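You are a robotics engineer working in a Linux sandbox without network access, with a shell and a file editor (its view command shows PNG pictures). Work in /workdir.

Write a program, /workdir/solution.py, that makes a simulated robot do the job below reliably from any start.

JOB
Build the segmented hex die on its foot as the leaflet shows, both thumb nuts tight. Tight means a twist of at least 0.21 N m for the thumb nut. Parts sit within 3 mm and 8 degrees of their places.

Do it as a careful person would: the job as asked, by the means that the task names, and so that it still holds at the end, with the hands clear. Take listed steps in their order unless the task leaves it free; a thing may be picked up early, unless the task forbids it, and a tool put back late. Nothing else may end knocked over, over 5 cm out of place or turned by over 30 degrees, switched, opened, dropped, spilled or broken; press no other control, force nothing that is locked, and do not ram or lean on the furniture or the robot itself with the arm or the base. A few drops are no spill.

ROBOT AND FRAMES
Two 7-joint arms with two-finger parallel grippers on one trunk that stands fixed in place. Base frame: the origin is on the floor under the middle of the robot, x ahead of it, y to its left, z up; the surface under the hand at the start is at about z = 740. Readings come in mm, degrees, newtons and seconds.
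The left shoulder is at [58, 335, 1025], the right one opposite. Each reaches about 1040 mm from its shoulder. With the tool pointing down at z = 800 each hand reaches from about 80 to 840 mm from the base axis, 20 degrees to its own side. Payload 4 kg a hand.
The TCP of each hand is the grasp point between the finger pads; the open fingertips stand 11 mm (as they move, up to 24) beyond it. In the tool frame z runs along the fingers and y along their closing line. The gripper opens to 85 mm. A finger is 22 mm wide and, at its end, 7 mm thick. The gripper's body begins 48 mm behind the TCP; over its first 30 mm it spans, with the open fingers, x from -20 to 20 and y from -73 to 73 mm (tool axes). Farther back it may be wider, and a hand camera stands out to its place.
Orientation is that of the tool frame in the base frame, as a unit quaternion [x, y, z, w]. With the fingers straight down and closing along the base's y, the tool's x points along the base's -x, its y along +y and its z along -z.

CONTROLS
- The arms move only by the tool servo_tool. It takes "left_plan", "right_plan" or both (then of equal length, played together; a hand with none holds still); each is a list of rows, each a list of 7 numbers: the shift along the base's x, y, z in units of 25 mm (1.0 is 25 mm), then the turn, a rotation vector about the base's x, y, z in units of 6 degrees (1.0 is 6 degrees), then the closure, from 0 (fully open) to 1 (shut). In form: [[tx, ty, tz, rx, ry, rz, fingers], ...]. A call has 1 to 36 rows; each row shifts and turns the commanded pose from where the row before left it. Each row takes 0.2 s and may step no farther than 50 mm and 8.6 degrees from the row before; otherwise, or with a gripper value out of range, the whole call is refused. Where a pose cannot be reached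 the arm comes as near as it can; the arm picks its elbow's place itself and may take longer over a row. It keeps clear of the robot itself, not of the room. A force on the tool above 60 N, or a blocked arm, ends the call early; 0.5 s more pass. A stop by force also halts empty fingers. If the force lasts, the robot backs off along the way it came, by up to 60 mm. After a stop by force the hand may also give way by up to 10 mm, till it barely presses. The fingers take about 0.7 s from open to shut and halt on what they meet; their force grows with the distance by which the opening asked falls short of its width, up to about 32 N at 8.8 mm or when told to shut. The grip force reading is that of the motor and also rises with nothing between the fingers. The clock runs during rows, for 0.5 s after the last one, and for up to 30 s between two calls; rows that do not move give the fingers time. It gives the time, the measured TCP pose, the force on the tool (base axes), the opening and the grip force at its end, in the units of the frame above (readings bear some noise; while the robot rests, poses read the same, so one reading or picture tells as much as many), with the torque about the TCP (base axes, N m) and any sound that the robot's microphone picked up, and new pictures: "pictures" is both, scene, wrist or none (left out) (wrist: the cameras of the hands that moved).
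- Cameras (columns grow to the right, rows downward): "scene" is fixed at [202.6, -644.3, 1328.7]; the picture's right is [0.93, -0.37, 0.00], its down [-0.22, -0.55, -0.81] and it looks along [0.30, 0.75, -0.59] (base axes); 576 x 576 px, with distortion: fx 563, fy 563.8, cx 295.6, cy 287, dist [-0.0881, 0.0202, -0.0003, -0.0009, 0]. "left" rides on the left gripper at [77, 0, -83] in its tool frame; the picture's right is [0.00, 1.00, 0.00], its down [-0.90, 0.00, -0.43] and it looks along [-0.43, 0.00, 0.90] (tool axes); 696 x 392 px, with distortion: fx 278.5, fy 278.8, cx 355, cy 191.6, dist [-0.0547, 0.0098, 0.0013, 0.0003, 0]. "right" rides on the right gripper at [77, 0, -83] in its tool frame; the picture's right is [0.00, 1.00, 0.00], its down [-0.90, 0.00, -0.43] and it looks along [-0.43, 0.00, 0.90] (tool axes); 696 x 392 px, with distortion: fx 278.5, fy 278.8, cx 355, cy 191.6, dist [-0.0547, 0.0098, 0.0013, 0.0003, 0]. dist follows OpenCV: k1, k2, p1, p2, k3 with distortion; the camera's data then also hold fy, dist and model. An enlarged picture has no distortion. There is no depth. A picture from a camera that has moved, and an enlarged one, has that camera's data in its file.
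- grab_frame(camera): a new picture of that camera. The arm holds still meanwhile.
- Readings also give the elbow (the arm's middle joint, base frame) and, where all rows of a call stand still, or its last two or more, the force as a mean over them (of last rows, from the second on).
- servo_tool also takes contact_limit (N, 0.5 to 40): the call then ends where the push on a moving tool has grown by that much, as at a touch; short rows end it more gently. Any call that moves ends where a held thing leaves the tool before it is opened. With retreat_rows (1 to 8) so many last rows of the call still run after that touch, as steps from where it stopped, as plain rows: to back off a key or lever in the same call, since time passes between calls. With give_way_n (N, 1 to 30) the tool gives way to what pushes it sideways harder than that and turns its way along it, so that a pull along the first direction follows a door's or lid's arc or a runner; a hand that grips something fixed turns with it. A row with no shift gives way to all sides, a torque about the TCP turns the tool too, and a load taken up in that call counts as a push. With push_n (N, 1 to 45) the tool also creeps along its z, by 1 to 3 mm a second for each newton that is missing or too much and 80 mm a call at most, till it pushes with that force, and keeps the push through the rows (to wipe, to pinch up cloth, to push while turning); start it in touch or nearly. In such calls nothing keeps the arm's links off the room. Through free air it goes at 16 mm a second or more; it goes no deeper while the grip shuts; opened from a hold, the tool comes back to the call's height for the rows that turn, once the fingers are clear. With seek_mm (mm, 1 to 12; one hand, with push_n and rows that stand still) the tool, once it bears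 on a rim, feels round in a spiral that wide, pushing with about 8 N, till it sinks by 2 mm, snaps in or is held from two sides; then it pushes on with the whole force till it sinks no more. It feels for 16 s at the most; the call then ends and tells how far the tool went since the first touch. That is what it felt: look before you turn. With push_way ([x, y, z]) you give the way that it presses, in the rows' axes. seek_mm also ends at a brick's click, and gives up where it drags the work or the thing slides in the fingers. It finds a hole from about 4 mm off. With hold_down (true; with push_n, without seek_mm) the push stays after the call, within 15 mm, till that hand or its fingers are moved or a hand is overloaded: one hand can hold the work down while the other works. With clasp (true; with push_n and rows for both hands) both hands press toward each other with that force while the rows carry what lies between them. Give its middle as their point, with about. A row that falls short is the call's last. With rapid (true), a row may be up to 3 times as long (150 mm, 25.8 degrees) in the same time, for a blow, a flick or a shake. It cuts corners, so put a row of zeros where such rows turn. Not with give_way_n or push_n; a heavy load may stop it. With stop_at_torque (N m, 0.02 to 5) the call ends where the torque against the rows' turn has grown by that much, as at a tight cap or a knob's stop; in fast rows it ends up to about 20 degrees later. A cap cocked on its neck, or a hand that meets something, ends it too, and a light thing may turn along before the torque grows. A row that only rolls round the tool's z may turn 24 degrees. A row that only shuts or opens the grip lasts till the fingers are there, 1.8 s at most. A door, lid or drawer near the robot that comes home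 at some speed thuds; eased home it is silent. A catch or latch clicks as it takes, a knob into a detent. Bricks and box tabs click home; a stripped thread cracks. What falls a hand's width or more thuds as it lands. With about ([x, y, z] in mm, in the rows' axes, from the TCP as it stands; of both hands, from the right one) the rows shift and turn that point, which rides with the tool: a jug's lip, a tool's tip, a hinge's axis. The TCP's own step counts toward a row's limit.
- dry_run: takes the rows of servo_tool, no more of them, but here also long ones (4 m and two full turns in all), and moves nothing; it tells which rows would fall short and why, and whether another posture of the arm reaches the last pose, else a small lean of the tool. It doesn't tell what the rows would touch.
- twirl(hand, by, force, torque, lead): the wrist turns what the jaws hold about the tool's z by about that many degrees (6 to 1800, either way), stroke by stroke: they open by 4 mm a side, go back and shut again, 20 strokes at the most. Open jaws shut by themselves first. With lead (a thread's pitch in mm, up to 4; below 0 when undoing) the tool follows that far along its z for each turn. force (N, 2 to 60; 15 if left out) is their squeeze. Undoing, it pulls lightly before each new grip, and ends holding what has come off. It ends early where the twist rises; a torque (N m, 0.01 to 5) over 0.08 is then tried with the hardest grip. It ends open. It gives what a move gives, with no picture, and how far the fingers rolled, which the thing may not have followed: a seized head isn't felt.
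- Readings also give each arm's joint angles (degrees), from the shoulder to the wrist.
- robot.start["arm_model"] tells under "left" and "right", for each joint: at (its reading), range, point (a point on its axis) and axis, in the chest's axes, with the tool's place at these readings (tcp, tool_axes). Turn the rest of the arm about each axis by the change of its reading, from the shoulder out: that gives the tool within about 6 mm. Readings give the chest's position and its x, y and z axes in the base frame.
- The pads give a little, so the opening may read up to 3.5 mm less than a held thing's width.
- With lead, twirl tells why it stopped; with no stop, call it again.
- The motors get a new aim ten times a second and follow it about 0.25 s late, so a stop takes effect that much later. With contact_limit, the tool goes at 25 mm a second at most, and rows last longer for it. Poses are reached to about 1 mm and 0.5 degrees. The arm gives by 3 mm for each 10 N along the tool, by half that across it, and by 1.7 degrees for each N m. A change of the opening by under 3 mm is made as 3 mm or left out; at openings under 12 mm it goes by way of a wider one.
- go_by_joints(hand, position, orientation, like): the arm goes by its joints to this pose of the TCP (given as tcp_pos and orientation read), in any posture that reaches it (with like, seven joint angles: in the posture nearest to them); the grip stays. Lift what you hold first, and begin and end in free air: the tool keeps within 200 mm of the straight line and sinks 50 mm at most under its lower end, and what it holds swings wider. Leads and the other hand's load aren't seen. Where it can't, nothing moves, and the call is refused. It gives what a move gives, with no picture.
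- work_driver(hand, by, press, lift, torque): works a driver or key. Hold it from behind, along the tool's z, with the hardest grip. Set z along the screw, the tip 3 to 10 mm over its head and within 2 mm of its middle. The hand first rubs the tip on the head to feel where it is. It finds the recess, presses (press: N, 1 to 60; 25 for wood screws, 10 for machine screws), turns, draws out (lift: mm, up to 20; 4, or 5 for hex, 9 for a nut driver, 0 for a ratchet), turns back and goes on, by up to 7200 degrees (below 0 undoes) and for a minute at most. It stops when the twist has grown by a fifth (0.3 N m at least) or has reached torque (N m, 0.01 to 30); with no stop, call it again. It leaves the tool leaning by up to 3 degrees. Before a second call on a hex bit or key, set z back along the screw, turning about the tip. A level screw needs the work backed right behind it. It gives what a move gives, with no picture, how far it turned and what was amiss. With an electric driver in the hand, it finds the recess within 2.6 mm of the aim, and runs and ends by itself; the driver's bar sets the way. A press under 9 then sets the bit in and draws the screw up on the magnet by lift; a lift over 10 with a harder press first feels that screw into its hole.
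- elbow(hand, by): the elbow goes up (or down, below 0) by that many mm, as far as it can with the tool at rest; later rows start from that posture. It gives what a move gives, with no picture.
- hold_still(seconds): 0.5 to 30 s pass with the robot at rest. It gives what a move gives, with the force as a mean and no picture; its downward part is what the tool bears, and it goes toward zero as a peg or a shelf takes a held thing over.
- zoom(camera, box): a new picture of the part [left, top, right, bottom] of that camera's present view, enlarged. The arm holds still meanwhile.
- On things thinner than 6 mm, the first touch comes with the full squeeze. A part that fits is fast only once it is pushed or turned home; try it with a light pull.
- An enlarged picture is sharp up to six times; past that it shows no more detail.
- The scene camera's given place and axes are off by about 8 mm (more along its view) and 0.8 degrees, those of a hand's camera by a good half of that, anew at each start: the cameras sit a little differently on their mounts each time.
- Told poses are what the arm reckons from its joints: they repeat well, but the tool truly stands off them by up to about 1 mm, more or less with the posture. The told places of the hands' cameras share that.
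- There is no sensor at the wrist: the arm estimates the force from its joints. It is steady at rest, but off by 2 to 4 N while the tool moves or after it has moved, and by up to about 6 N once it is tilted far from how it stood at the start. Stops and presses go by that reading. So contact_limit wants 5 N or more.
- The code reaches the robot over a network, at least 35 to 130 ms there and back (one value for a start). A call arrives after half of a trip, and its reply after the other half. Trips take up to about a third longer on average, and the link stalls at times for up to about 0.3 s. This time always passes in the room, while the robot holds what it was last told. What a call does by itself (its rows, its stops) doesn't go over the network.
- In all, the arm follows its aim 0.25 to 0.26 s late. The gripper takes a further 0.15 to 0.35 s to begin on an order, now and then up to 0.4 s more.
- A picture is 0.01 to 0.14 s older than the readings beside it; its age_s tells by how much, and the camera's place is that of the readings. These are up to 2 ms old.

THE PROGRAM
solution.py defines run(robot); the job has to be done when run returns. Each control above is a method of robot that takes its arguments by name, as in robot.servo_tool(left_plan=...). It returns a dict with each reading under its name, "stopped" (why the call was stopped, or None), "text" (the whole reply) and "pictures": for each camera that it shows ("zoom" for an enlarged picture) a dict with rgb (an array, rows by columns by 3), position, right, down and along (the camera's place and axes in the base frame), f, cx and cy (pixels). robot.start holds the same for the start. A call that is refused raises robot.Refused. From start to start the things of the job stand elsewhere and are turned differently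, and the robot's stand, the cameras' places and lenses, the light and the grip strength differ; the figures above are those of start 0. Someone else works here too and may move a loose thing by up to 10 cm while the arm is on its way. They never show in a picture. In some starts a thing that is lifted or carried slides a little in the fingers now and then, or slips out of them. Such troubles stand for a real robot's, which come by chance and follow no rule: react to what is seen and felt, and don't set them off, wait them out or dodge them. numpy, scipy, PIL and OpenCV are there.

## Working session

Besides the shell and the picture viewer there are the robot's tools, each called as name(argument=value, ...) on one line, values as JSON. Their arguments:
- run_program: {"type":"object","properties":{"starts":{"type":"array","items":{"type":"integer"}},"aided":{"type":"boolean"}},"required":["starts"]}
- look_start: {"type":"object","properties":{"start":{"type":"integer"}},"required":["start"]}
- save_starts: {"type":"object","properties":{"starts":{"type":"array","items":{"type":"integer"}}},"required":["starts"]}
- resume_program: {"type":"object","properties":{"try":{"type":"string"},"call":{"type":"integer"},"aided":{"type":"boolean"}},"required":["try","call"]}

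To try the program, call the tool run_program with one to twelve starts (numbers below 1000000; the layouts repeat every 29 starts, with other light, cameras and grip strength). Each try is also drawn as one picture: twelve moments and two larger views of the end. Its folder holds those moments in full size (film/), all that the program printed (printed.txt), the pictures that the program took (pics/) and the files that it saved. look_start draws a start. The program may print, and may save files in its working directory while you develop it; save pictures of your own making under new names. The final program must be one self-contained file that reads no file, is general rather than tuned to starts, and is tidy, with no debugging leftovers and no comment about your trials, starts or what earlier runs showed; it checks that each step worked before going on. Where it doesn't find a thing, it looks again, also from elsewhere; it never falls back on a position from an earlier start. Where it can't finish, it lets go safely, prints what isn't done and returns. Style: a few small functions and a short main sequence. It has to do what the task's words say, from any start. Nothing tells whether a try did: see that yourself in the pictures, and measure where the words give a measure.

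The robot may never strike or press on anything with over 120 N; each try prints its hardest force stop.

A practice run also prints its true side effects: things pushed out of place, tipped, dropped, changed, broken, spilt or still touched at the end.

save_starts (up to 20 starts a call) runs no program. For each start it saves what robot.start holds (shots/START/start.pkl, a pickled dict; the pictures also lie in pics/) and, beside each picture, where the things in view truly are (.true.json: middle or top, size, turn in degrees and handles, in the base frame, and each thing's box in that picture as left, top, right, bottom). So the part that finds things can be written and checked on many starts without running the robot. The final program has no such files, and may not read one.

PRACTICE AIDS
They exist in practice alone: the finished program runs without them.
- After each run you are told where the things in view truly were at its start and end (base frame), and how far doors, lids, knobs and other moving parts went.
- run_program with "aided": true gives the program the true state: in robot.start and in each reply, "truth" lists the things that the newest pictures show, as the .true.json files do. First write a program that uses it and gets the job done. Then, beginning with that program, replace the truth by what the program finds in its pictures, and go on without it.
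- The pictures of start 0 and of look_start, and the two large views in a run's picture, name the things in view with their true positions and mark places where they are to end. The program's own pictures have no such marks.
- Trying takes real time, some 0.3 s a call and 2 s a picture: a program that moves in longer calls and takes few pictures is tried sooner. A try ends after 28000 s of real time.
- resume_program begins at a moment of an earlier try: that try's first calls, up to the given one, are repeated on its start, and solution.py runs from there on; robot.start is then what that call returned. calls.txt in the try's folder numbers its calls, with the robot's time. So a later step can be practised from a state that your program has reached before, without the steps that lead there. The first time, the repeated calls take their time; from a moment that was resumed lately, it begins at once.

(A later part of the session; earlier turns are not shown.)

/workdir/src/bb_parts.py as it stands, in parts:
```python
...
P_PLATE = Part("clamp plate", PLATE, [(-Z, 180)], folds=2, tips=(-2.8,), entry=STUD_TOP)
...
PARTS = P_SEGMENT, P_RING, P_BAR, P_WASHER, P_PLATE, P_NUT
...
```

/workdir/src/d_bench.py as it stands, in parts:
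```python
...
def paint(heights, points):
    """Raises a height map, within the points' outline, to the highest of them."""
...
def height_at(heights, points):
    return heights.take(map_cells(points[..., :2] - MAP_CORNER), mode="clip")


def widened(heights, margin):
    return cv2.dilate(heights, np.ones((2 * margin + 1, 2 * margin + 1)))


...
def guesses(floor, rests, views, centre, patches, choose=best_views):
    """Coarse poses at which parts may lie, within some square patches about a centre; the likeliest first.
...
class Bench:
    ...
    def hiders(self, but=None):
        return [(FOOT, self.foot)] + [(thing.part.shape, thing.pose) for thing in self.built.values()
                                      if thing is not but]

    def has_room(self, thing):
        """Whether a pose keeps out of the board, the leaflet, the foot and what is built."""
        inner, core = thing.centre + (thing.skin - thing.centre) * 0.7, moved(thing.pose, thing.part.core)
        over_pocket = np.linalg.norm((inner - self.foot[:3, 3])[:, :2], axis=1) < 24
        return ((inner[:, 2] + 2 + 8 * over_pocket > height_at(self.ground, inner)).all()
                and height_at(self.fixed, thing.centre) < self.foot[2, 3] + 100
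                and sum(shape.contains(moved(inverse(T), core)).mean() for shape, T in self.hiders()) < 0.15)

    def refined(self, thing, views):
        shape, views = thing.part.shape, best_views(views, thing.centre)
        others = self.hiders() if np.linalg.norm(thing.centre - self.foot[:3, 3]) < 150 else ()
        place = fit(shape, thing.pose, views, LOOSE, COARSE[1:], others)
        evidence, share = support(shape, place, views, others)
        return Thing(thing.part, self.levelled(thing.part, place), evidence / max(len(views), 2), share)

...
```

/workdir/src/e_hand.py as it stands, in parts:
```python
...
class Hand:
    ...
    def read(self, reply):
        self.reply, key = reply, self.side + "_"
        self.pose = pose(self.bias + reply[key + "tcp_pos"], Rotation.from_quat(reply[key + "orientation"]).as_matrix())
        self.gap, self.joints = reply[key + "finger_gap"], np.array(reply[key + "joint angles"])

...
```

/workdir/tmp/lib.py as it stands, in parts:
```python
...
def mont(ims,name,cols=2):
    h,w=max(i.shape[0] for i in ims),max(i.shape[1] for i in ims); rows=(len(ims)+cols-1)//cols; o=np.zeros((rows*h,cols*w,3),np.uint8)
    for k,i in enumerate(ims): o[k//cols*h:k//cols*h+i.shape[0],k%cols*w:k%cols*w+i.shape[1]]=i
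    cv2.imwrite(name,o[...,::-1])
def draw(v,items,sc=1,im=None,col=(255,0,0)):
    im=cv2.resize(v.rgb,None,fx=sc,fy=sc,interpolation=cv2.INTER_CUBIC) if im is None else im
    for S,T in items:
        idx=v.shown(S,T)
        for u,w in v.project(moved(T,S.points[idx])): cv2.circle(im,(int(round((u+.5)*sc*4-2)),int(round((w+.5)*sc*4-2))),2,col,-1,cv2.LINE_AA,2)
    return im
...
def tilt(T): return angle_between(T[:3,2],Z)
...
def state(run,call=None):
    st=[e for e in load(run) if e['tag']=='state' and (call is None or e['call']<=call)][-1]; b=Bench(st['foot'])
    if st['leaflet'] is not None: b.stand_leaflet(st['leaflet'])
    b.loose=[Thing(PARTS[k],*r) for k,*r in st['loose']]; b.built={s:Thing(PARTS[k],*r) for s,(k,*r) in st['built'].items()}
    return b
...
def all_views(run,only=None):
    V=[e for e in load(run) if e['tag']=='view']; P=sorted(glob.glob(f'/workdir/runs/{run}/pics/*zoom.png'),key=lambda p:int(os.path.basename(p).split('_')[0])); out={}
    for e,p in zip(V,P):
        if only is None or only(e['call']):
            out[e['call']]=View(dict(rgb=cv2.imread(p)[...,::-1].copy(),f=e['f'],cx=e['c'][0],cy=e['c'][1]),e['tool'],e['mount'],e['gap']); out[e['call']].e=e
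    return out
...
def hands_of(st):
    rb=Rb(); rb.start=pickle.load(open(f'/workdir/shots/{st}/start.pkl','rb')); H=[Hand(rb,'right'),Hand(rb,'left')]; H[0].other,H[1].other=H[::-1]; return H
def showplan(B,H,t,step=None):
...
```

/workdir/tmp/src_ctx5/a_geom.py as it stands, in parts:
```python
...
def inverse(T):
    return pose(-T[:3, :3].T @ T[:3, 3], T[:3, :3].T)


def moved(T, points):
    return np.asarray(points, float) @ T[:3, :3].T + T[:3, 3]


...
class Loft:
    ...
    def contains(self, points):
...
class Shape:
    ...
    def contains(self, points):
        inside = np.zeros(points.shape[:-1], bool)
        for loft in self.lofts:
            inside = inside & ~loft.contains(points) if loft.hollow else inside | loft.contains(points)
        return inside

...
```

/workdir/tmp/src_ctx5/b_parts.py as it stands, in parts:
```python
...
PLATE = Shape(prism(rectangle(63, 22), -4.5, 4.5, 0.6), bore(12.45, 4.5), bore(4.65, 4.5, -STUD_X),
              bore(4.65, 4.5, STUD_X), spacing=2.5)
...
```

```bash
cd /workdir && cat src/d_bench.py src/c_see.py
```

```text
# ---------------------------------------------------------------- what lies where

MAP_CORNER, MAP_SIZE = np.array([-100, -1000]), (1300, 2000)
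FIXTURES = [(0, 0, *BOARD_HALF, BOARD_Z), (-240, 88, 5, 29, -16), (-160, 88, 5, 29, -16),
            (0, 0, 46, 49, -16), (0, 0, 74, 24, -16), (0, 0, 66, 40, 0)]
AROUND = np.array([[1, 1, 0], [-1, 1, 0], [-1, -1, 0], [1, -1, 0]])
PATCH = 72
LOOSE = np.array([4, 4, 2, 8, 8, 12.0])


class Thing:
    def __init__(self, part, place, evidence=0.0, share=0.0):
        self.part, self.pose, self.evidence, self.share = part, place, evidence, share

    @property
    def centre(self):
        return self.pose[:3, 3]

    @property
    def skin(self):
        return moved(self.pose, self.part.skin)

    def overlaps(self, other):
        if np.linalg.norm(self.centre - other.centre) > self.part.shape.radius + other.part.shape.radius:
            return False
        return any(b.part.encloses(moved(inverse(b.pose), a.centre + (a.skin - a.centre) * scale)).any()
                   for a, b in ((self, other), (other, self)) for scale in (0.2, 0.5, 0.8))


def paint(heights, points):
    """Raises a height map, within the points' outline, to the highest of them."""
    cells = np.rint((points[:, :2] - MAP_CORNER) * 8).astype(np.int32)[:, ::-1]
    low, high = np.maximum(cells.min(0) // 8, 0), cells.max(0) // 8 + 2
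    window = heights[low[1]:high[1], low[0]:high[0]]
    if window.size:
        outline = cv2.convexHull((cells - low * 8).astype(np.int32))
        inside = cv2.fillConvexPoly(np.zeros(window.shape, np.uint8), outline, 1, shift=3) > 0
        window[inside] = np.maximum(window[inside], points[:, 2].max())


def map_cells(points):
    return np.rint(points[..., :2]).astype(np.int32) @ np.array([MAP_SIZE[1], 1], np.int32)


def height_at(heights, points):
    return heights.take(map_cells(points[..., :2] - MAP_CORNER), mode="clip")


def widened(heights, margin):
    return cv2.dilate(heights, np.ones((2 * margin + 1, 2 * margin + 1)))


def settled(floor, part, rotation, places):
    """The centres at which a part, turned so, rests on a height map over these places."""
    points = part.skin @ rotation.T
    points = points[(points[:, 2] < points[:, 2].min() + 26) & (part.normals @ rotation[2] < 0)]
    under = floor.take(map_cells(places[:, :2] - MAP_CORNER) + map_cells(points)[:, None], mode="clip")
    return np.c_[places[:, :2], (under - points[:, 2:].astype(np.float32)).max(0)]


def best_views(views, point, count=3):
    """The views that hold a point farthest inside their frames."""
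    margins = [np.minimum(view.project(point), view.size - view.project(point)).min() / view.scale(point)
               for view in views]
    return [views[k] for k in np.argsort(margins)[::-1][:count] if margins[k] > 0]


def guesses(floor, rests, views, centre, patches, choose=best_views):
    """Coarse poses at which parts may lie, within some square patches about a centre; the likeliest first.

    `rests` holds, for each part, groups of turns to try.
    """
    found, cells = [], np.arange(1.5, PATCH, 3) - PATCH / 2
    grid = np.dstack(np.meshgrid(cells, cells, [0])).reshape(-1, 3)
    for view in views:
        view.map_edges(centre)
    for i, j in itertools.product(*(np.arange(count) - (count - 1) / 2 for count in patches)):
        middle = centre + [PATCH * i, PATCH * j, 0]
        near = choose(views, middle)
        for part in rests if near else ():
            for rotations in rests[part]:
                centres = [settled(floor, part, rotation, grid + middle) for rotation in rotations]
                scores = np.array([sweep(part.shape, *rest, near) for rest in zip(rotations, centres)]) / len(near)
                best = scores.max(0).reshape(len(cells), -1)
                for k in np.flatnonzero((best == widened(best, 3)) & (best > 7)):
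                    n = scores[:, k].argmax()
                    found.append(Thing(part, pose(centres[n][k], rotations[n]), scores[n, k]))
    return sorted(found, key=lambda thing: -thing.evidence)


def locate(part, height, views, centre, patches, slack):
    """The best fit of a large thing that stands at about a given height."""
    floor, found = np.full(MAP_SIZE, height, np.float32), [Thing(part, None)]
    for guess in guesses(floor, {part: part.rests}, views, centre, patches, lambda views, _: views)[:4]:
        place = fit(part.shape, guess.pose, views, np.array(slack), (4, 4, 3, 2.5) + COARSE)
        found.append(Thing(part, place, *support(part.shape, place, views)))
    return max(found, key=lambda thing: thing.evidence)


class Bench:
    """The foot on its board, the leaflet, the loose parts and those built in."""

    def __init__(self, foot):
        self.foot, self.loose, self.built, self.tightened = foot, [], {}, set()
        self.leaflet = None  #D
        self.ground = np.full(MAP_SIZE, foot[2, 3] + TABLE_Z, np.float32)
        for x, y, half_x, half_y, top in FIXTURES:
            paint(self.ground, moved(foot, AROUND * [half_x, half_y, 0] + [x, y, top]))
        self.fixed = self.ground.copy()
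        for x in (-STUD_X, STUD_X):
            paint(self.fixed, moved(foot, stud(x).corners(7, 37)))
            paint(self.fixed, moved(foot, stud(x).corners(4.5, STUD_TOP)))

    def stand_leaflet(self, panel):
        """Takes the leaflet, and the room behind its front, as an obstacle."""
        self.leaflet = panel  #D
        for x in np.arange(-LEAFLET_HALF[0], LEAFLET_HALF[0], 2):
            edge = moved(panel, [[x, LEAFLET_HALF[1] + 3, 1], [x, -LEAFLET_HALF[1] - 3, 1]])
            paint(self.fixed, np.r_[edge, edge - 200 * unit(panel[:3, 2] * [1, 1, 0])])

    def place(self, step):
        return self.foot @ PLACES[step][1]

    def steps_left(self):
        return [step for step in range(len(PLACES)) if step not in self.built]

    def wanted(self, part):
        return part.count - sum(thing.part is part for thing in self.built.values())

    def likely(self, part):
        """The best-seen loose things of a kind, as many as are still wanted."""
        things = sorted((thing for thing in self.loose if thing.part is part), key=lambda thing: -thing.evidence)
        return things[:self.wanted(part)]

    def misses(self, part):
        return len(self.likely(part)) < self.wanted(part)

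    def forget(self, thing):
        """Drops what was taken to lie loose where this thing is."""
        self.loose = [other for other in self.loose if not thing.overlaps(other)]

    def obstacles(self, but=None):
        heights = self.fixed.copy()
        for thing in itertools.chain(self.built.values(), *map(self.likely, PARTS)):
            if thing is not but:
                paint(heights, thing.skin)
        return heights

    def hiders(self, but=None):
        return [(FOOT, self.foot)] + [(thing.part.shape, thing.pose) for thing in self.built.values()
                                      if thing is not but]

    def has_room(self, thing):
        """Whether a pose keeps out of the board, the leaflet, the foot and what is built."""
        inner, core = thing.centre + (thing.skin - thing.centre) * 0.7, moved(thing.pose, thing.part.core)
        over_pocket = np.linalg.norm((inner - self.foot[:3, 3])[:, :2], axis=1) < 24
        return ((inner[:, 2] + 2 + 8 * over_pocket > height_at(self.ground, inner)).all()
                and height_at(self.fixed, thing.centre) < self.foot[2, 3] + 100
                and sum(shape.contains(moved(inverse(T), core)).mean() for shape, T in self.hiders()) < 0.15)

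    def refined(self, thing, views):
        shape, views = thing.part.shape, best_views(views, thing.centre)
        others = self.hiders() if np.linalg.norm(thing.centre - self.foot[:3, 3]) < 150 else ()
        place = fit(shape, thing.pose, views, LOOSE, COARSE[1:], others)
        evidence, share = support(shape, place, views, others)
        return Thing(thing.part, self.levelled(thing.part, place), evidence / max(len(views), 2), share)

    def levelled(self, part, place):
        """A pose made plumb or level if it nearly is, and then kept out of the ground."""
        axis = place[:3, 2]
        for straight in (Z * np.sign(axis[2]), axis * [1, 1, 0]):
            if angle_between(axis, straight) < 4:
                place = pose(place[:3, 3], aligning(axis, straight) @ place[:3, :3])
                sunk = height_at(self.ground, place[:3, 3]) - moved(place, part.skin)[:, 2].min()
                return shifted(place, sunk * Z) if -1.5 < sunk < 2.5 else place
        return place

    def identify(self, views, centre, patches, fallen=None):
        """Finds the loose parts within some patches about a centre, in place of those known there.

        They are sought in their usual rests; a kind that has `fallen` is sought in all poses.
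        """
        floor = (self.fixed if fallen else self.ground).copy()
        for thing in self.built.values():
            paint(floor, thing.skin)
        rests = {fallen: fallen.tumbles} if fallen else {part: part.rests for part in PARTS if self.wanted(part)}
        trials = [guess for guess in guesses(-widened(-floor, 2), rests, views, centre, patches)
                  if guess.evidence > 0.4 * guess.part.shape.radius and self.has_room(guess)]

        def within(thing, margin):
            return (np.abs(thing.centre - centre)[:2] < np.array(patches) * PATCH / 2 + margin).all()

        trials += [thing for thing in self.loose if within(thing, 25)]
        found = []
        for thing in sorted((self.refined(trial, views) for trial in trials), key=lambda trial: -trial.evidence):
            if thing.share > 0.42 and self.has_room(thing) and not any(map(thing.overlaps, found)):
                found.append(thing)
        self.loose = found + [thing for thing in self.loose
                              if not within(thing, 0) and not any(map(thing.overlaps, found))]
        return found


# ---------------------------------------------------------------- seeing

CAMERA_AXES = np.array([Y, unit([-0.9023, 0, -0.431]), unit([-0.431, 0, 0.9023])]).T
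NOMINAL_MOUNT = pose([77, 0, -83], CAMERA_AXES)
DIRECTIONS, BORDER = 12, 60


class View:
    """An undistorted picture with the pose of the tool that took it."""

    def __init__(self, picture, tool, mount, gap):
        self.rgb, self.tool, self.mount, self.gap = picture["rgb"], tool, mount, gap
        self.focal, self.centre = picture["f"], np.array([picture["cx"], picture["cy"]])
        self.size, self.camera = np.array(self.rgb.shape[1::-1]), tool @ mount
        self.eye, self.back = self.camera[:3, 3], inverse(self.camera)
        self.image = cv2.GaussianBlur(np.log(self.rgb.astype(np.float32) + 22), (0, 0), 0.8)
        steps = np.linalg.norm(self.image[::3, 2::3][:, :200] - self.image[::3, :-2:3][:, :200], axis=2) / 2
        self.faint = max(0.012, 2.5 * float(np.median(steps)))
        self.maps = self.shrink = None

    def from_tool(self):
        """The same picture, with the tool's frame in place of the base frame."""
        view = copy.copy(self)
        view.tool, view.camera, view.eye, view.back = pose(), self.mount, self.mount[:3, 3], inverse(self.mount)
        return view

    def project(self, points):
        seen = moved(self.back, points)
        return seen[..., :2] / np.maximum(seen[..., 2:], 1) * self.focal + self.centre

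    def covers(self, pixels, margin=3):
        return ((pixels > margin) & (pixels < self.size - margin)).all(-1)

    def scale(self, point):
        """Pixels to the millimetre at a point."""
        return self.focal / max(moved(self.back, point)[2], 1)

    def map_edges(self, point):
        """Maps, for each direction, how much an edge near each cell stands out; cells are 0.7 mm at the point."""
        if self.maps is not None:
            return
        self.shrink = min(1, 1.4 / self.scale(point))
        image = cv2.resize(self.image, None, fx=self.shrink, fy=self.shrink, interpolation=cv2.INTER_AREA)
        dx, dy = cv2.Sobel(image, -1, 1, 0, scale=1 / 8), cv2.Sobel(image, -1, 0, 1, scale=1 / 8)
        slopes = [np.linalg.norm(dx * float(np.cos(a)) + dy * float(np.sin(a)), axis=2)
                  for a in np.arange(DIRECTIONS) * np.pi / DIRECTIONS]
        free = np.ones(image.shape[:2], np.float32)
        for box in finger_boxes(self.gap):
            corners = self.project(moved(self.tool, list(itertools.product(*box.T)))) * self.shrink
            cv2.fillConvexPoly(free, cv2.convexHull(corners.astype(np.int32)), 0)
        free, maps = cv2.erode(free, np.ones((7, 7))), []
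        for across, along in zip(slopes, np.roll(slopes, DIRECTIONS // 2, 0)):
            strength = np.maximum(across - 1.5 * along - 0.012, 0)
            near = cv2.GaussianBlur(cv2.dilate(strength / (strength + 0.03), np.ones((3, 3))), (0, 0), 1)
            salience = (near - 0.12 - 0.7 * cv2.blur(near, (25, 25))) * free
            maps.append(np.pad(np.rint(salience * 127).astype(np.int8), BORDER))
        self.maps = np.array(maps)

    def cells(self, pixels):
        """Flat indices of pixels in one of the edge maps."""
        cells = np.rint((pixels + 0.5) * self.shrink - 0.5).astype(np.int32) + BORDER
        return cells[..., 1] * self.maps.shape[2] + cells[..., 0]

    def shown(self, shape, T, others=()):
        """Indices of the shape's edge points that neither it, the others nor the fingers hide."""
        index = shape.visible(moved(inverse(T), self.eye))
        points = moved(T, shape.points[index])
        keep = self.covers(self.project(points))
        keep &= ~behind_fingers(moved(inverse(self.tool), points), self.mount[:3, 3], self.gap)
        for other, place in others:
            back = inverse(place)
            keep[keep] = ~other.hides(moved(back, points[keep]), moved(back, self.eye))
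        return index[keep]

    def probe(self, shape, T, index, reach):
        """Where the edge points fall, their normals, and the edges met along them within `reach` pixels."""
        points = moved(T, shape.points[index])
        pixels = self.project(points)
        run = (self.project(points + 0.1 * shape.tangents[index] @ T[:3, :3].T) - pixels) * 10
        along = unit(run)
        normals = along[:, ::-1] * [-1, 1]
        steps = np.arange(-np.ceil(reach) - 3, np.ceil(reach) + 3.5)
        lanes = []
        for side in (-2, 0, 2):
            grid = ((pixels + side * along)[:, None] + normals[:, None] * steps[:, None]).astype(np.float32)
            lanes.append(cv2.remap(self.image, grid, None, cv2.INTER_LINEAR, borderMode=cv2.BORDER_REPLICATE))
        profile = sum(lanes) / 3
        slope = np.linalg.norm(profile[:, 2:] - profile[:, :-2], axis=2) / 2
        sideways = np.linalg.norm(lanes[2] - lanes[0], axis=2)[:, 2:-2] / 4
        before, peak, after = slope[:, :-2], slope[:, 1:-1], slope[:, 2:]
        offsets = steps[2:-2] + np.clip(0.5 * (before - after) / np.minimum(before - 2 * peak + after, -1e-9), -.5, .5)
        strength = np.where((peak >= before) & (peak > after), np.maximum(peak - 1.5 * sideways - self.faint / 2, 0), 0)
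        lengths = shape.lengths[index] * np.linalg.norm(run, axis=1) / self.scale(T[:3, 3])
        return points, normals, offsets, strength / (strength + self.faint), lengths


def finger_boxes(gap):
    """Corner pairs of boxes that hold the fingers and their links, in the tool's frame."""
    g, t = gap / 2, tip_reach(gap)
    one = np.array([[[-11, g, t - 38], [11, g + 7.3, t]],
                    [[-10, g, t - 45], [10, g + 14, t - 6]],
                    [[-19, g - 1, t - 58], [19, g + 15, t - 36]],
                    [[-14, g, t - 58], [14, g + 34, t - 42]],
                    [[-19, min(g, 20), t - 74], [19, min(g + 46, 76), t - 58]]])
    other = one * [1, -1, 1]
    return np.concatenate([one, np.stack([other.min(1), other.max(1)], 1)])


def tip_reach(gap):
    """How far the fingertips stand beyond the TCP at an opening."""
    return np.sqrt(57.5 ** 2 - (gap / 2 - 5.7) ** 2) - 33.3


def behind_fingers(points, eye, gap):
    boxes = finger_boxes(gap) + np.array([[-0.4], [0.4]])
    rays = points - eye
    shares = (boxes[:, :, None] - eye) / np.where(np.abs(rays) < 1e-6, 1e-6, rays)
    enter, leave = shares.min(1).max(-1), shares.max(1).min(-1)
    return ((enter < leave) & (enter < 1)).any(0)


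def sweep(shape, rotation, centres, views):
    """The edge evidence for the shape, turned so, at each of some places that lie close together."""
    middle, total = centres.mean(0), np.zeros(len(centres))
    for view in views:
        index = shape.sketch((view.eye - middle) @ rotation)
        points = middle + shape.points[index] @ rotation.T
        pixels = view.project(points)
        keep = view.covers(pixels, -BORDER / 3 / view.shrink)
        run = view.project(points[keep] + shape.tangents[index[keep]] @ rotation.T) - pixels[keep]
        direction = np.rint(np.arctan2(run[:, 0], -run[:, 1]) / np.pi * DIRECTIONS).astype(np.int32) % DIRECTIONS
        cells = direction * view.maps[0].size + view.cells(pixels[keep]) - view.cells(view.project(middle))
        evidence = view.maps.take(cells[:, None] + view.cells(view.project(centres)), mode="clip")
        lengths = np.linalg.norm(run, axis=1) / view.scale(middle)
        total += lengths.astype(np.float32) @ evidence.astype(np.float32) / 127
    return total


def edge_rows(view, shape, T, index, blur):
    """Least-squares rows that draw the shape's edges to the picture's: points, directions, gaps, weights."""
    scale = view.scale(T[:3, 3])
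    width = max(blur * scale, 0.8)
    points, normals, offsets, evidence, lengths = view.probe(shape, T, index, 2.5 * width)
    pull = evidence * np.exp(-0.5 * (offsets / width) ** 2)
    total = pull.sum(1) + 1e-9
    seen = moved(view.back, points)
    directions = np.c_[normals, -(normals * seen[:, :2]).sum(1) / seen[:, 2]] * (view.focal / seen[:, 2:] / scale)
    weights = lengths * total / (total + 0.25) * (scale / width) ** 2 * 0.25
    return points, directions @ view.camera[:3, :3].T, (pull * offsets).sum(1) / total / scale, weights


def support(shape, T, views, others=()):
    """How well the pictures bear a pose out: (evidence in mm of edge, share of the edges that are there)."""
    found = expected = 0
    for view in views:
        index = view.shown(shape, T, others)
        if len(index):
            width = max(0.2 * view.scale(T[:3, 3]), 0.9)
            _, _, offsets, evidence, lengths = view.probe(shape, T, index, 2.5 * width)
            found += lengths @ (evidence * np.exp(-0.5 * (offsets / width) ** 2)).max(1)
            expected += lengths.sum()
    return found - 0.25 * expected, found / max(expected, 30)


def fit(shape, T, views, slack, blurs, others=(), anchor=None):
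    """Moves a pose till the shape's edges lie on those in the pictures.

    `slack` tells how far it may stray from the anchor, along and about the base axes (mm, degrees).
    """
    anchor = T if anchor is None else anchor
    stiffness = np.diag(1 / np.r_[slack[:3], np.radians(slack[3:])] ** 2)
    damping = np.diag([1, 1, 1, 300, 300, 300]) * 0.02
    for step, blur in enumerate(blurs):
        if step % 3 == 0:
            shown = [(view, view.shown(shape, T, others)) for view in views]
        strayed = np.r_[T[:3, 3] - anchor[:3, 3], cv2.Rodrigues(T[:3, :3] @ anchor[:3, :3].T)[0][:, 0]]
        normal, push = stiffness + damping / blur ** 2, -stiffness @ strayed
        for view, index in shown:
            if len(index):
                points, directions, gaps, weights = edge_rows(view, shape, T, index, blur)
                rows = np.c_[directions, np.cross(points - T[:3, 3], directions)]
                normal, push = normal + rows.T * weights @ rows, push + rows.T * weights @ gaps
        change = np.linalg.solve(normal, push)
        T = pose(T[:3, 3] + change[:3], cv2.Rodrigues(change[3:])[0] @ T[:3, :3])
    return T


COARSE, FINE = (2, 1.5, 1.2, 0.9, 0.7, 0.5, 0.35, 0.25, 0.2), (0.4, 0.3, 0.25, 0.2, 0.15, 0.15)


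def polish(shape, T, views, slack, others=(), anchor=None):
    """A fine fit, begun from several sides, since every chamfer shows two edges."""
    anchor = T if anchor is None else anchor
    best = fit(shape, T, views, slack, FINE, others, anchor)
    score = support(shape, best, views, others)
    axes = views[0].camera[:3, :3]
    ray = unit(best[:3, 3] - views[0].camera[:3, 3])
    for shift in (*(sign * 0.8 * axes[:, k] for k in (0, 1) for sign in (1, -1)), 2 * ray, -2 * ray):
        trial = fit(shape, shifted(best, shift), views, slack, FINE, others, anchor)
        trial_score = support(shape, trial, views, others)
        if trial_score[0] > score[0]:
            best, score = trial, trial_score
    return best, score
```

```bash
cd /workdir && cat tmp/lib.py tmp/v.py tmp/dbg.py; ls runs/020_start13 runs/020_start13/film | head -30 | tr '\n' ' '; ls runs/020_start13/pics | tail -30 | tr '\n' ' '
```

```text
import pickle, glob, time, sys, json
import os
for _f in sorted(glob.glob('/workdir/src/*.py')): exec(compile(open(_f).read(),_f,'exec'))
np.set_printoptions(precision=2,suppress=True,linewidth=200)
def load(run): return pickle.load(open(f'/workdir/runs/{run}/log.pkl','rb'))
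def mkview(e,mount=None): return View(e['pic'],e['tool'],e['mount'] if mount is None else mount,e['gap'])
def mont(ims,name,cols=2):
    h,w=max(i.shape[0] for i in ims),max(i.shape[1] for i in ims); rows=(len(ims)+cols-1)//cols; o=np.zeros((rows*h,cols*w,3),np.uint8)
    for k,i in enumerate(ims): o[k//cols*h:k//cols*h+i.shape[0],k%cols*w:k%cols*w+i.shape[1]]=i
    cv2.imwrite(name,o[...,::-1])
def draw(v,items,sc=1,im=None,col=(255,0,0)):
    im=cv2.resize(v.rgb,None,fx=sc,fy=sc,interpolation=cv2.INTER_CUBIC) if im is None else im
    for S,T in items:
        idx=v.shown(S,T)
        for u,w in v.project(moved(T,S.points[idx])): cv2.circle(im,(int(round((u+.5)*sc*4-2)),int(round((w+.5)*sc*4-2))),2,col,-1,cv2.LINE_AA,2)
    return im
def crop(v,im,p,mm,size=230):
    sc=im.shape[1]/v.rgb.shape[1]; u=(v.project(np.array(p,float))+.5)*sc-.5; k=size/(mm*v.scale(p)*sc)
    return cv2.warpAffine(im,np.array([[k,0,size/2-k*u[0]],[0,k,size/2-k*u[1]]]),(size,size),flags=cv2.INTER_CUBIC)
NAMES={'carbide segment':P_SEGMENT,'stress ring':P_RING,'hexagon setting bar':P_BAR,'face washer':P_WASHER,'clamp plate':P_PLATE,'thumb nut':P_NUT}
def tilt(T): return angle_between(T[:3,2],Z)
def match(th,truth):
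    c=[t for t in truth if NAMES.get(t['name']) is th.part]; t=min(c,key=lambda t:np.linalg.norm(th.centre-t['centre'])); return t,np.linalg.norm(th.centre-t['centre'])
def views_of(run):
    out={}
    for e in load(run):
        if e['tag']=='view': out[e['call']]=e
    return out
def getview(run,e):
    rgb=cv2.imread(f"/workdir/runs/{run}/pics/{PICNO(run,e['call']):03d}_zoom.png")[...,::-1].copy()
    return View(dict(rgb=rgb,f=e['f'],cx=e['c'][0],cy=e['c'][1]),e['tool'],e['mount'],e['gap'])
def PICNO(run,call): return call
def state(run,call=None):
    st=[e for e in load(run) if e['tag']=='state' and (call is None or e['call']<=call)][-1]; b=Bench(st['foot'])
    if st['leaflet'] is not None: b.stand_leaflet(st['leaflet'])
    b.loose=[Thing(PARTS[k],*r) for k,*r in st['loose']]; b.built={s:Thing(PARTS[k],*r) for s,(k,*r) in st['built'].items()}
    return b
def note(*a,**k): pass
def all_views(run,only=None):
    V=[e for e in load(run) if e['tag']=='view']; P=sorted(glob.glob(f'/workdir/runs/{run}/pics/*zoom.png'),key=lambda p:int(os.path.basename(p).split('_')[0])); out={}
    for e,p in zip(V,P):
        if only is None or only(e['call']):
            out[e['call']]=View(dict(rgb=cv2.imread(p)[...,::-1].copy(),f=e['f'],cx=e['c'][0],cy=e['c'][1]),e['tool'],e['mount'],e['gap']); out[e['call']].e=e
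    return out
class Rb: pass
def hands_of(st):
    rb=Rb(); rb.start=pickle.load(open(f'/workdir/shots/{st}/start.pkl','rb')); H=[Hand(rb,'right'),Hand(rb,'left')]; H[0].other,H[1].other=H[::-1]; return H
def showplan(B,H,t,step=None):
    t0=time.process_time(); part=t.part; F=B.foot
    place=B.place(step if step is not None else [k for k,(q,p) in enumerate(PLACES) if q is part][0]); h=H[int(t.centre[1]>0)]; m=plan_move(B,[h,h.other],t,place)
    if m is None: return print('   NO PLAN',part.name,t.centre,t.pose[2,:3],'%.1fs'%(time.process_time()-t0))
    tool=m.T@m.G; s='   %s %s down%s %s cost %.1f tilt %.0f cz %.2f w %.1f'%(part.name,t.centre-F[:3,3],-t.pose[2,:3],m.hand.side,m.cost,tilt_of(tool),tool[2,1],m.width)
    if m.downs:
        la=plan_landing(B,widened(B.obstacles(t),2),m.hand,part,m.G,m.downs[0],m.joints)
        s+=' -> down %s land %s axis %s tip %s'%(m.downs[0],la[:3,3]-F[:3,3],la[:3,2],moved(m.G,[0,0,tip_reach(m.width)]))
        h=m.hand; h.aim=h.pose=shifted(tool,45*way_out(tool)); h.joints=h.posture(h.aim)[0]; h.gap=m.width; h.load=Thing(part,inverse(m.G))
        out=[]; h.line=lambda T,step,via: out.extend(via+[T]); glide(h,shifted(la,22*Z),B.obstacles(t))
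        s+=' path %d zmax %.0f'%(len(out),max(moved(T@h.load.pose,part.skin)[:,2].min() for T in out)-F[2,3]+24); h.load=None
    print(s,'%.1fs'%(time.process_time()-t0)); return m
import sys; exec(open('/workdir/tmp/lib.py').read())
run=sys.argv[1]; a,b=int(sys.argv[2]),int(sys.argv[3])
V=all_views(run,lambda c:a<=c<=b); print(list(V))
ims=[]
for c,v in V.items():
    im=v.rgb.copy(); cv2.putText(im,str(c),(5,20),0,0.7,(255,255,0),2); ims.append(im)
mont(ims[:6],'/workdir/tmp/a.png',2)

import pickle, time, base64, traceback
np.set_printoptions(precision=2,suppress=True,linewidth=200)
NOTES=open('notes.txt','w'); LOG=[]; CALLS=[0]; T0=time.time(); STATE=None
def fmt(a):
    if isinstance(a,(float,np.floating)): return '%.2f'%a
    if isinstance(a,(tuple,list)): return '('+' '.join(map(fmt,a))+')'
    return str(a)
def note(*a,draw=None):
    print('[%d]'%CALLS[0],*map(fmt,a),file=NOTES,flush=True)
    if draw:
        v,S,T=draw; im=v.rgb.copy()
        for u,w in v.project(moved(T,S.points[v.shown(S,T)])): cv2.circle(im,(int(u*4),int(w*4)),3,(255,0,0),-1,cv2.LINE_AA,2)
        cv2.imwrite('d%04d_%s.jpg'%(CALLS[0],a[0].replace(' ','')),im[...,::-1])
def things(ts): return [(PARTS.index(t.part),t.pose,t.evidence,t.share) for t in ts]
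def snapshot(bench,hands,step,action):
    st=dict(call=CALLS[0],foot=bench.foot,leaflet=bench.leaflet,tightened=set(bench.tightened),action=action.__name__,loads=[things([h.load] if h.load else []) for h in hands],loose=things(bench.loose),built=dict(zip(bench.built,things(bench.built.values()))),hands=[(h.mount,h.bias,h.closure,h.aim,h.offsets[:8]) for h in hands])
    LOG.append(dict(tag='state',**st)); note('== step',step,action.__name__,'clock',hands[0].robot.last['clock'],'real %.0f cpu %.0f'%(time.time()-T0,time.process_time()))
    if time.time()-T0>CAP: raise Done
    return ORDER(bench,hands,step)
class Done(BaseException): pass
def ORDER(bench,hands,step): return step
CAP=6000
def restored(hands):
    if STATE is None: return None
    st=pickle.loads(base64.b64decode(STATE)); b=Bench(st['foot'])
    if st['leaflet'] is not None: b.stand_leaflet(st['leaflet'])
    b.loose=[Thing(PARTS[k],*r) for k,*r in st['loose']]; b.built={s:Thing(PARTS[k],*r) for s,(k,*r) in st['built'].items()}
    for h,r in zip(hands,st['hands']): h.mount,h.bias,h.closure,h.aim,h.offsets=r; h.read(h.reply)
    for k,*r in st.get('astray',[]): b.loose.append(Thing(PARTS[k],*r))
    for h,l in zip(hands,st.get('loads',[])):
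        for k,*r in l: h.load=Thing(PARTS[k],*r)
    b.tightened=st.get('tightened',set()); CALLS[0]=st['call']+2
    return b
class Proxy:
    def __init__(s,r):
        s.r=r; s.start=s.last=dict(r.start); s.Refused=r.Refused; s.f=open('trace.txt','w')
        if STATE: s.start['pictures']={c:r.grab_frame(camera=c)['pictures'][c] for c in ('left','right')}
    def __getattr__(s,n):
        def call(**k):
            try: r=getattr(s.r,n)(**k)
            except s.r.Refused as e: note('REFUSED',n,e); raise
            CALLS[0]+=1
            if 'heard' in r.get('text',''): note('HEARD',[l for l in r['text'].split('\n') if 'heard' in l])
            if n not in('zoom','grab_frame','dry_run'):
                s.last=r; side=k.get('hand') or ('left' if 'left_plan' in k else 'right'); plan=np.array(k.get(side+'_plan',[[0]*7]))
                s.f.write('%d %s %s rows%d d%s c%.2f %s -> %s F%s gap%.1f j%s %s\n'%(CALLS[0],n,side[0],len(plan),plan[:,:3].sum(0)*25,plan[-1,6],{a:b for a,b in k.items() if a not in(side+'_plan','hand','like','orientation')},r[side+'_tcp_pos'],r[side+'_contact_force'],r[side+'_finger_gap'],np.round(r[side+'_joint angles']).astype(int),r['stopped'] or ''))
                extra=[l for l in r['text'].split('\n') if not l.startswith(('left_','right_','clock','chest','stopped')) and 'joints allow' not in l]
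                if extra: s.f.write('      '+' | '.join(extra)+'\n')
                s.f.flush()
            return r
        return call
_view=Hand.view
def _logged(self,point,span):
    v=_view(self,point,span)
    LOG.append(dict(tag='view',call=CALLS[0],side=self.side,f=v.focal,c=v.centre,tool=v.tool,mount=v.mount,gap=v.gap,point=point,load=self.load and (PARTS.index(self.load.part),self.load.pose,self.gap)))
    return v
Hand.view=_logged
_run=run
def run(robot):
    try: _run(Proxy(robot))
    except Done: pass
    except Exception: print(traceback.format_exc()[-700:])
    finally: pickle.dump(LOG,open('log.pkl','wb')); print('end real %.0f cpu %.0f calls %d mem %d'%(time.time()-T0,time.process_time(),CALLS[0],__import__('resource').getrusage(0).ru_maxrss/1024))
runs/020_start13: calls.txt d0071_lastlook.jpg d0076_load.jpg d0085_SITSNOT.jpg d0097_lastlook.jpg d0102_load.jpg d0104_load.jpg d0116_lastlook.jpg d0121_load.jpg d0123_foot.jpg d0123_load.jpg d0135_sits.jpg d0144_lastlook.jpg d0149_load.jpg d0158_SITSNOT.jpg d0169_lastlook.jpg d0174_load.jpg d0176_foot.jpg d0176_load.jpg d0187_sits.jpg d0194_lastlook.jpg d0199_load.jpg d0207_SITSNOT.jpg d0218_lastlook.jpg d0223_load.jpg d0225_foot.jpg d0225_load.jpg d0236_sits.jpg d0243_lastlook.jpg 733_zoom.json 733_zoom.png 735_zoom.json 735_zoom.png 736_zoom.json 736_zoom.png 739_zoom.json 739_zoom.png 740_zoom.json 740_zoom.png 742_zoom.json 742_zoom.png 743_zoom.json 743_zoom.png 745_zoom.json 745_zoom.png 746_zoom.json 746_zoom.png 748_zoom.json 748_zoom.png 751_zoom.json 751_zoom.png 753_zoom.json 753_zoom.png 755_zoom.json 755_zoom.png 757_zoom.json 757_zoom.png 759_zoom.json 759_zoom.png 
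```

```bash
cd /workdir && python tmp/v.py 020_start13 640 671; tail -5 runs/020_start13/notes.txt | cut -c1-200; tail -3 runs/020_start11/notes.txt | cut -c1-200; grep -c . runs/020_start11/notes.txt; cat tmp/t12.py
```

```text
[642, 644, 646, 648, 650, 651, 653, 654, 656, 657, 660, 661, 663, 664, 666, 667, 669, 671]
[694] around [454.28 -39.44 761.28] ((ate 0.43 [504  15 780] 60) (nut 0.56 [332 -19 760] 0))
[698] gone clamp plate [504.14  15.23 779.62]
[702] around [504.14  15.23 761.28] ()
[702] TROUBLE no clamp plate is to be seen
[702] == step 9 recover clock 1647.50 real 3854 cpu 630
[731] FORCED DROP clamp plate transit [30.03 44.51 95.02]
[732] TROUBLE forced drop of clamp plate
[732] == step 9 recover clock 1669.20 real 3616 cpu 319
327
exec(open('tmp/lib.py').read())
run='019_start8'; B=state(run,224); V=all_views(run,lambda c:c in(218,220,222,224))
print(B.built.keys(),[(len(p.skin),len(p.core),sum(map(len,p.tumbles))) for p in PARTS])
for views,pa in(([V[222],V[224]],(3,3)),([V[218],V[220]],(2,2))):
    t=time.process_time(); c=B.foot[:3,3]-15*Z
    floor=B.fixed.copy()
    for th in B.built.values(): paint(floor,th.skin)
    g=guesses(-widened(-floor,2),{P_SEGMENT:P_SEGMENT.tumbles},views,c,pa); print(len(g),time.process_time()-t)
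    g=[x for x in g if x.evidence>0.4*x.part.shape.radius and B.has_room(x)]; print(len(g),time.process_time()-t)
    r=[(B.refined(x,views),k,x) for k,x in enumerate(g[:150])]; print(time.process_time()-t)
    r.sort(key=lambda a:-a[0].evidence)
    for th,k,x in r[:10]: print(k,'%.0f'%x.evidence,'ev %.0f share %.2f'%(th.evidence,th.share),th.centre-B.foot[:3,3],'%.0f'%tilt(th.pose),B.has_room(th))
mont([draw(v,[(SEGMENT,r[0][0].pose)]) for v in V.values()],'tmp/a.png')
```

View /workdir/tmp/a.png

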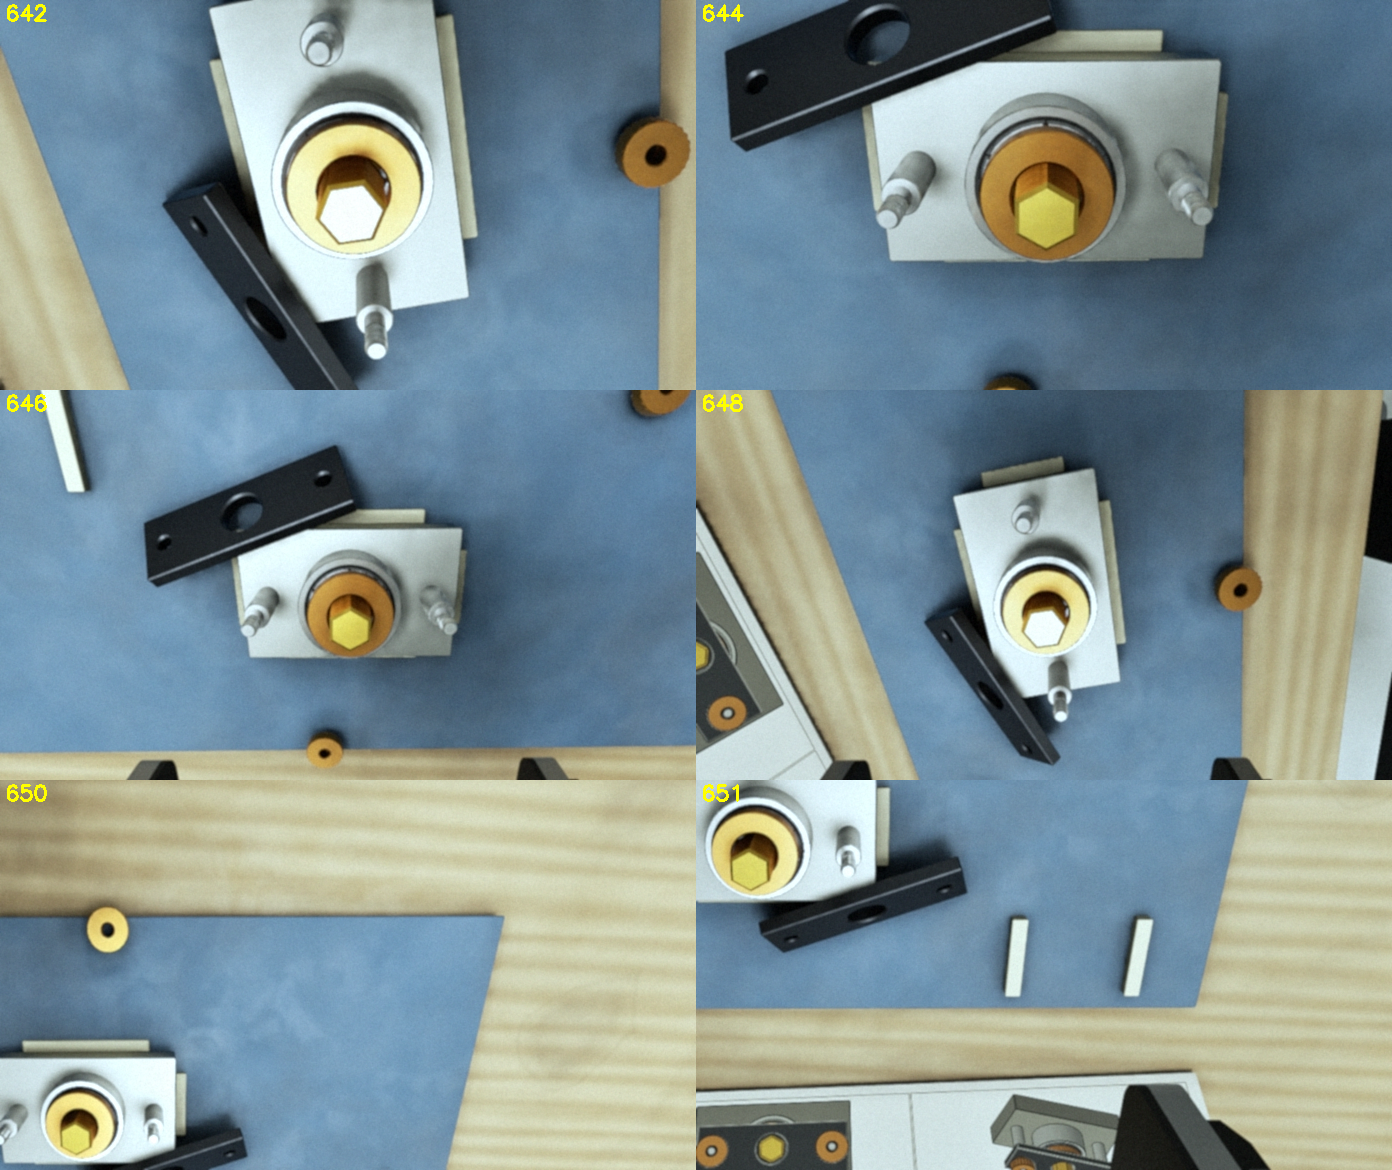

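```bash
cd /workdir && cat > tmp/t14.py <<'EOF'
exec(open('tmp/lib.py').read())
run='020_start13'; B=state(run,648); V=all_views(run,lambda c:c in(646,648,669,671,692,694))
print(B.built.keys(),[(len(p.skin),len(p.core),sum(map(len,p.tumbles))) for p in PARTS])
views=[V[646],V[648]]; c=B.foot[:3,3]-15*Z; part=P_PLATE
for er in (2,6):
    t=time.process_time()
    floor=B.fixed.copy()
    for th in B.built.values(): paint(floor,th.skin)
    g=guesses(-widened(-floor,er),{part:part.tumbles},views,c+[36,36,0],(1,1)); print(len(g),time.process_time()-t)
    g=[x for x in g if x.evidence>0.4*x.part.shape.radius and B.has_room(x)]; print(len(g),time.process_time()-t)
    r=[(B.refined(x,views),k,x) for k,x in enumerate(g[:150])]; print(time.process_time()-t)
    r.sort(key=lambda a:-a[0].evidence)
    for th,k,x in r[:6]: print(k,'%.0f'%x.evidence,x.centre,'ev %.0f share %.2f'%(th.evidence,th.share),th.centre,'%.0f'%tilt(th.pose),B.has_room(th))
mont([draw(v,[(PLATE,r[0][0].pose)]) for v in V.values()][:4],'tmp/a.png')
EOF
python tmp/t14.py
```

```text
dict_keys([5, 0, 1, 2, 3, 4, 6, 7, 8]) [(143, 439, 3097), (692, 146, 844), (174, 455, 1110), (424, 345, 418), (680, 534, 11102), (268, 302, 188)]
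70 13.032165378
4 13.037725082
13.374826091
0 42 [500.78  19.06 775.69] ev 281 share 0.56 [500.41  20.83 770.66] 48 False
1 39 [500.78  19.06 779.23] ev 104 share 0.36 [501.27  18.54 781.48] 53 True
3 29 [503.78  25.06 774.01] ev 74 share 0.33 [503.84  21.38 781.7 ] 64 True
2 32 [500.78  19.06 777.48] ev -20 share 0.23 [500.45  19.8  774.86] 40 False
71 10.466016071999999
5 10.472551017
10.877208699
0 48 [500.78  19.06 775.69] ev 281 share 0.56 [500.41  20.83 770.66] 48 False
4 28 [503.78  22.06 774.31] ev 157 share 0.40 [502.49  20.89 773.68] 38 True
1 40 [500.78  19.06 779.23] ev 104 share 0.36 [501.27  18.54 781.48] 53 True
3 29 [503.78  25.06 774.01] ev 74 share 0.33 [503.84  21.38 781.7 ] 64 True
2 35 [500.78  19.06 777.48] ev -20 share 0.23 [500.45  19.8  774.86] 40 False
```

```bash
cd /workdir && cat tmp/ed.py; cat >> tmp/t14.py <<'EOF'
th=r[0][0]; inner=th.centre+(th.skin-th.centre)*0.7
for er in (0,1,2,3):
    d=inner[:,2]+2-height_at(-widened(-B.ground,er),inner); print(er,(d<0).sum(),d.min(),moved(inverse(B.foot),inner[d.argmin()]))
print([shape.contains(moved(inverse(T), moved(th.pose,part.core))).mean() for shape, T in B.hiders()])
H=hands_of(13); B.loose=[th]; showplan(B,H,th)
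EOF
sed -i 's/for er in (2,6):/for er in (2,):/' tmp/t14.py; python tmp/t14.py | tail -7
```

```text
def sub(p,a,b):
    p='/workdir/src/'+p; s=open(p).read(); assert s.count(a)>=1,(p,a); open(p,'w').write(s.replace(a,b))
def between(p,a,b,new):
    p='/workdir/src/'+p; s=open(p).read(); i=s.index(a); j=s.index(b,i) if b else len(s); open(p,'w').write(s[:i]+new+s[j:])
2 32 [500.78  19.06 777.48] ev -20 share 0.23 [500.45  19.8  774.86] 40 False
0 8 -2.5641505293937144 [-66.4   38.53  -4.56]
1 6 -1.6247317091111881 [-65.4   37.99  -3.62]
2 2 -0.7861815111996293 [-64.25  37.6   -2.79]
3 0 5.414402925540685 [-63.57  31.95   3.41]
[np.float64(0.0), np.float64(0.0), np.float64(0.0), np.float64(0.0), np.float64(0.0), np.float64(0.0), np.float64(0.0), np.float64(0.0), np.float64(0.0), np.float64(0.0)]
   NO PLAN clamp plate [500.41  20.83 770.66] [-0.    0.74  0.67] 0.0s
```

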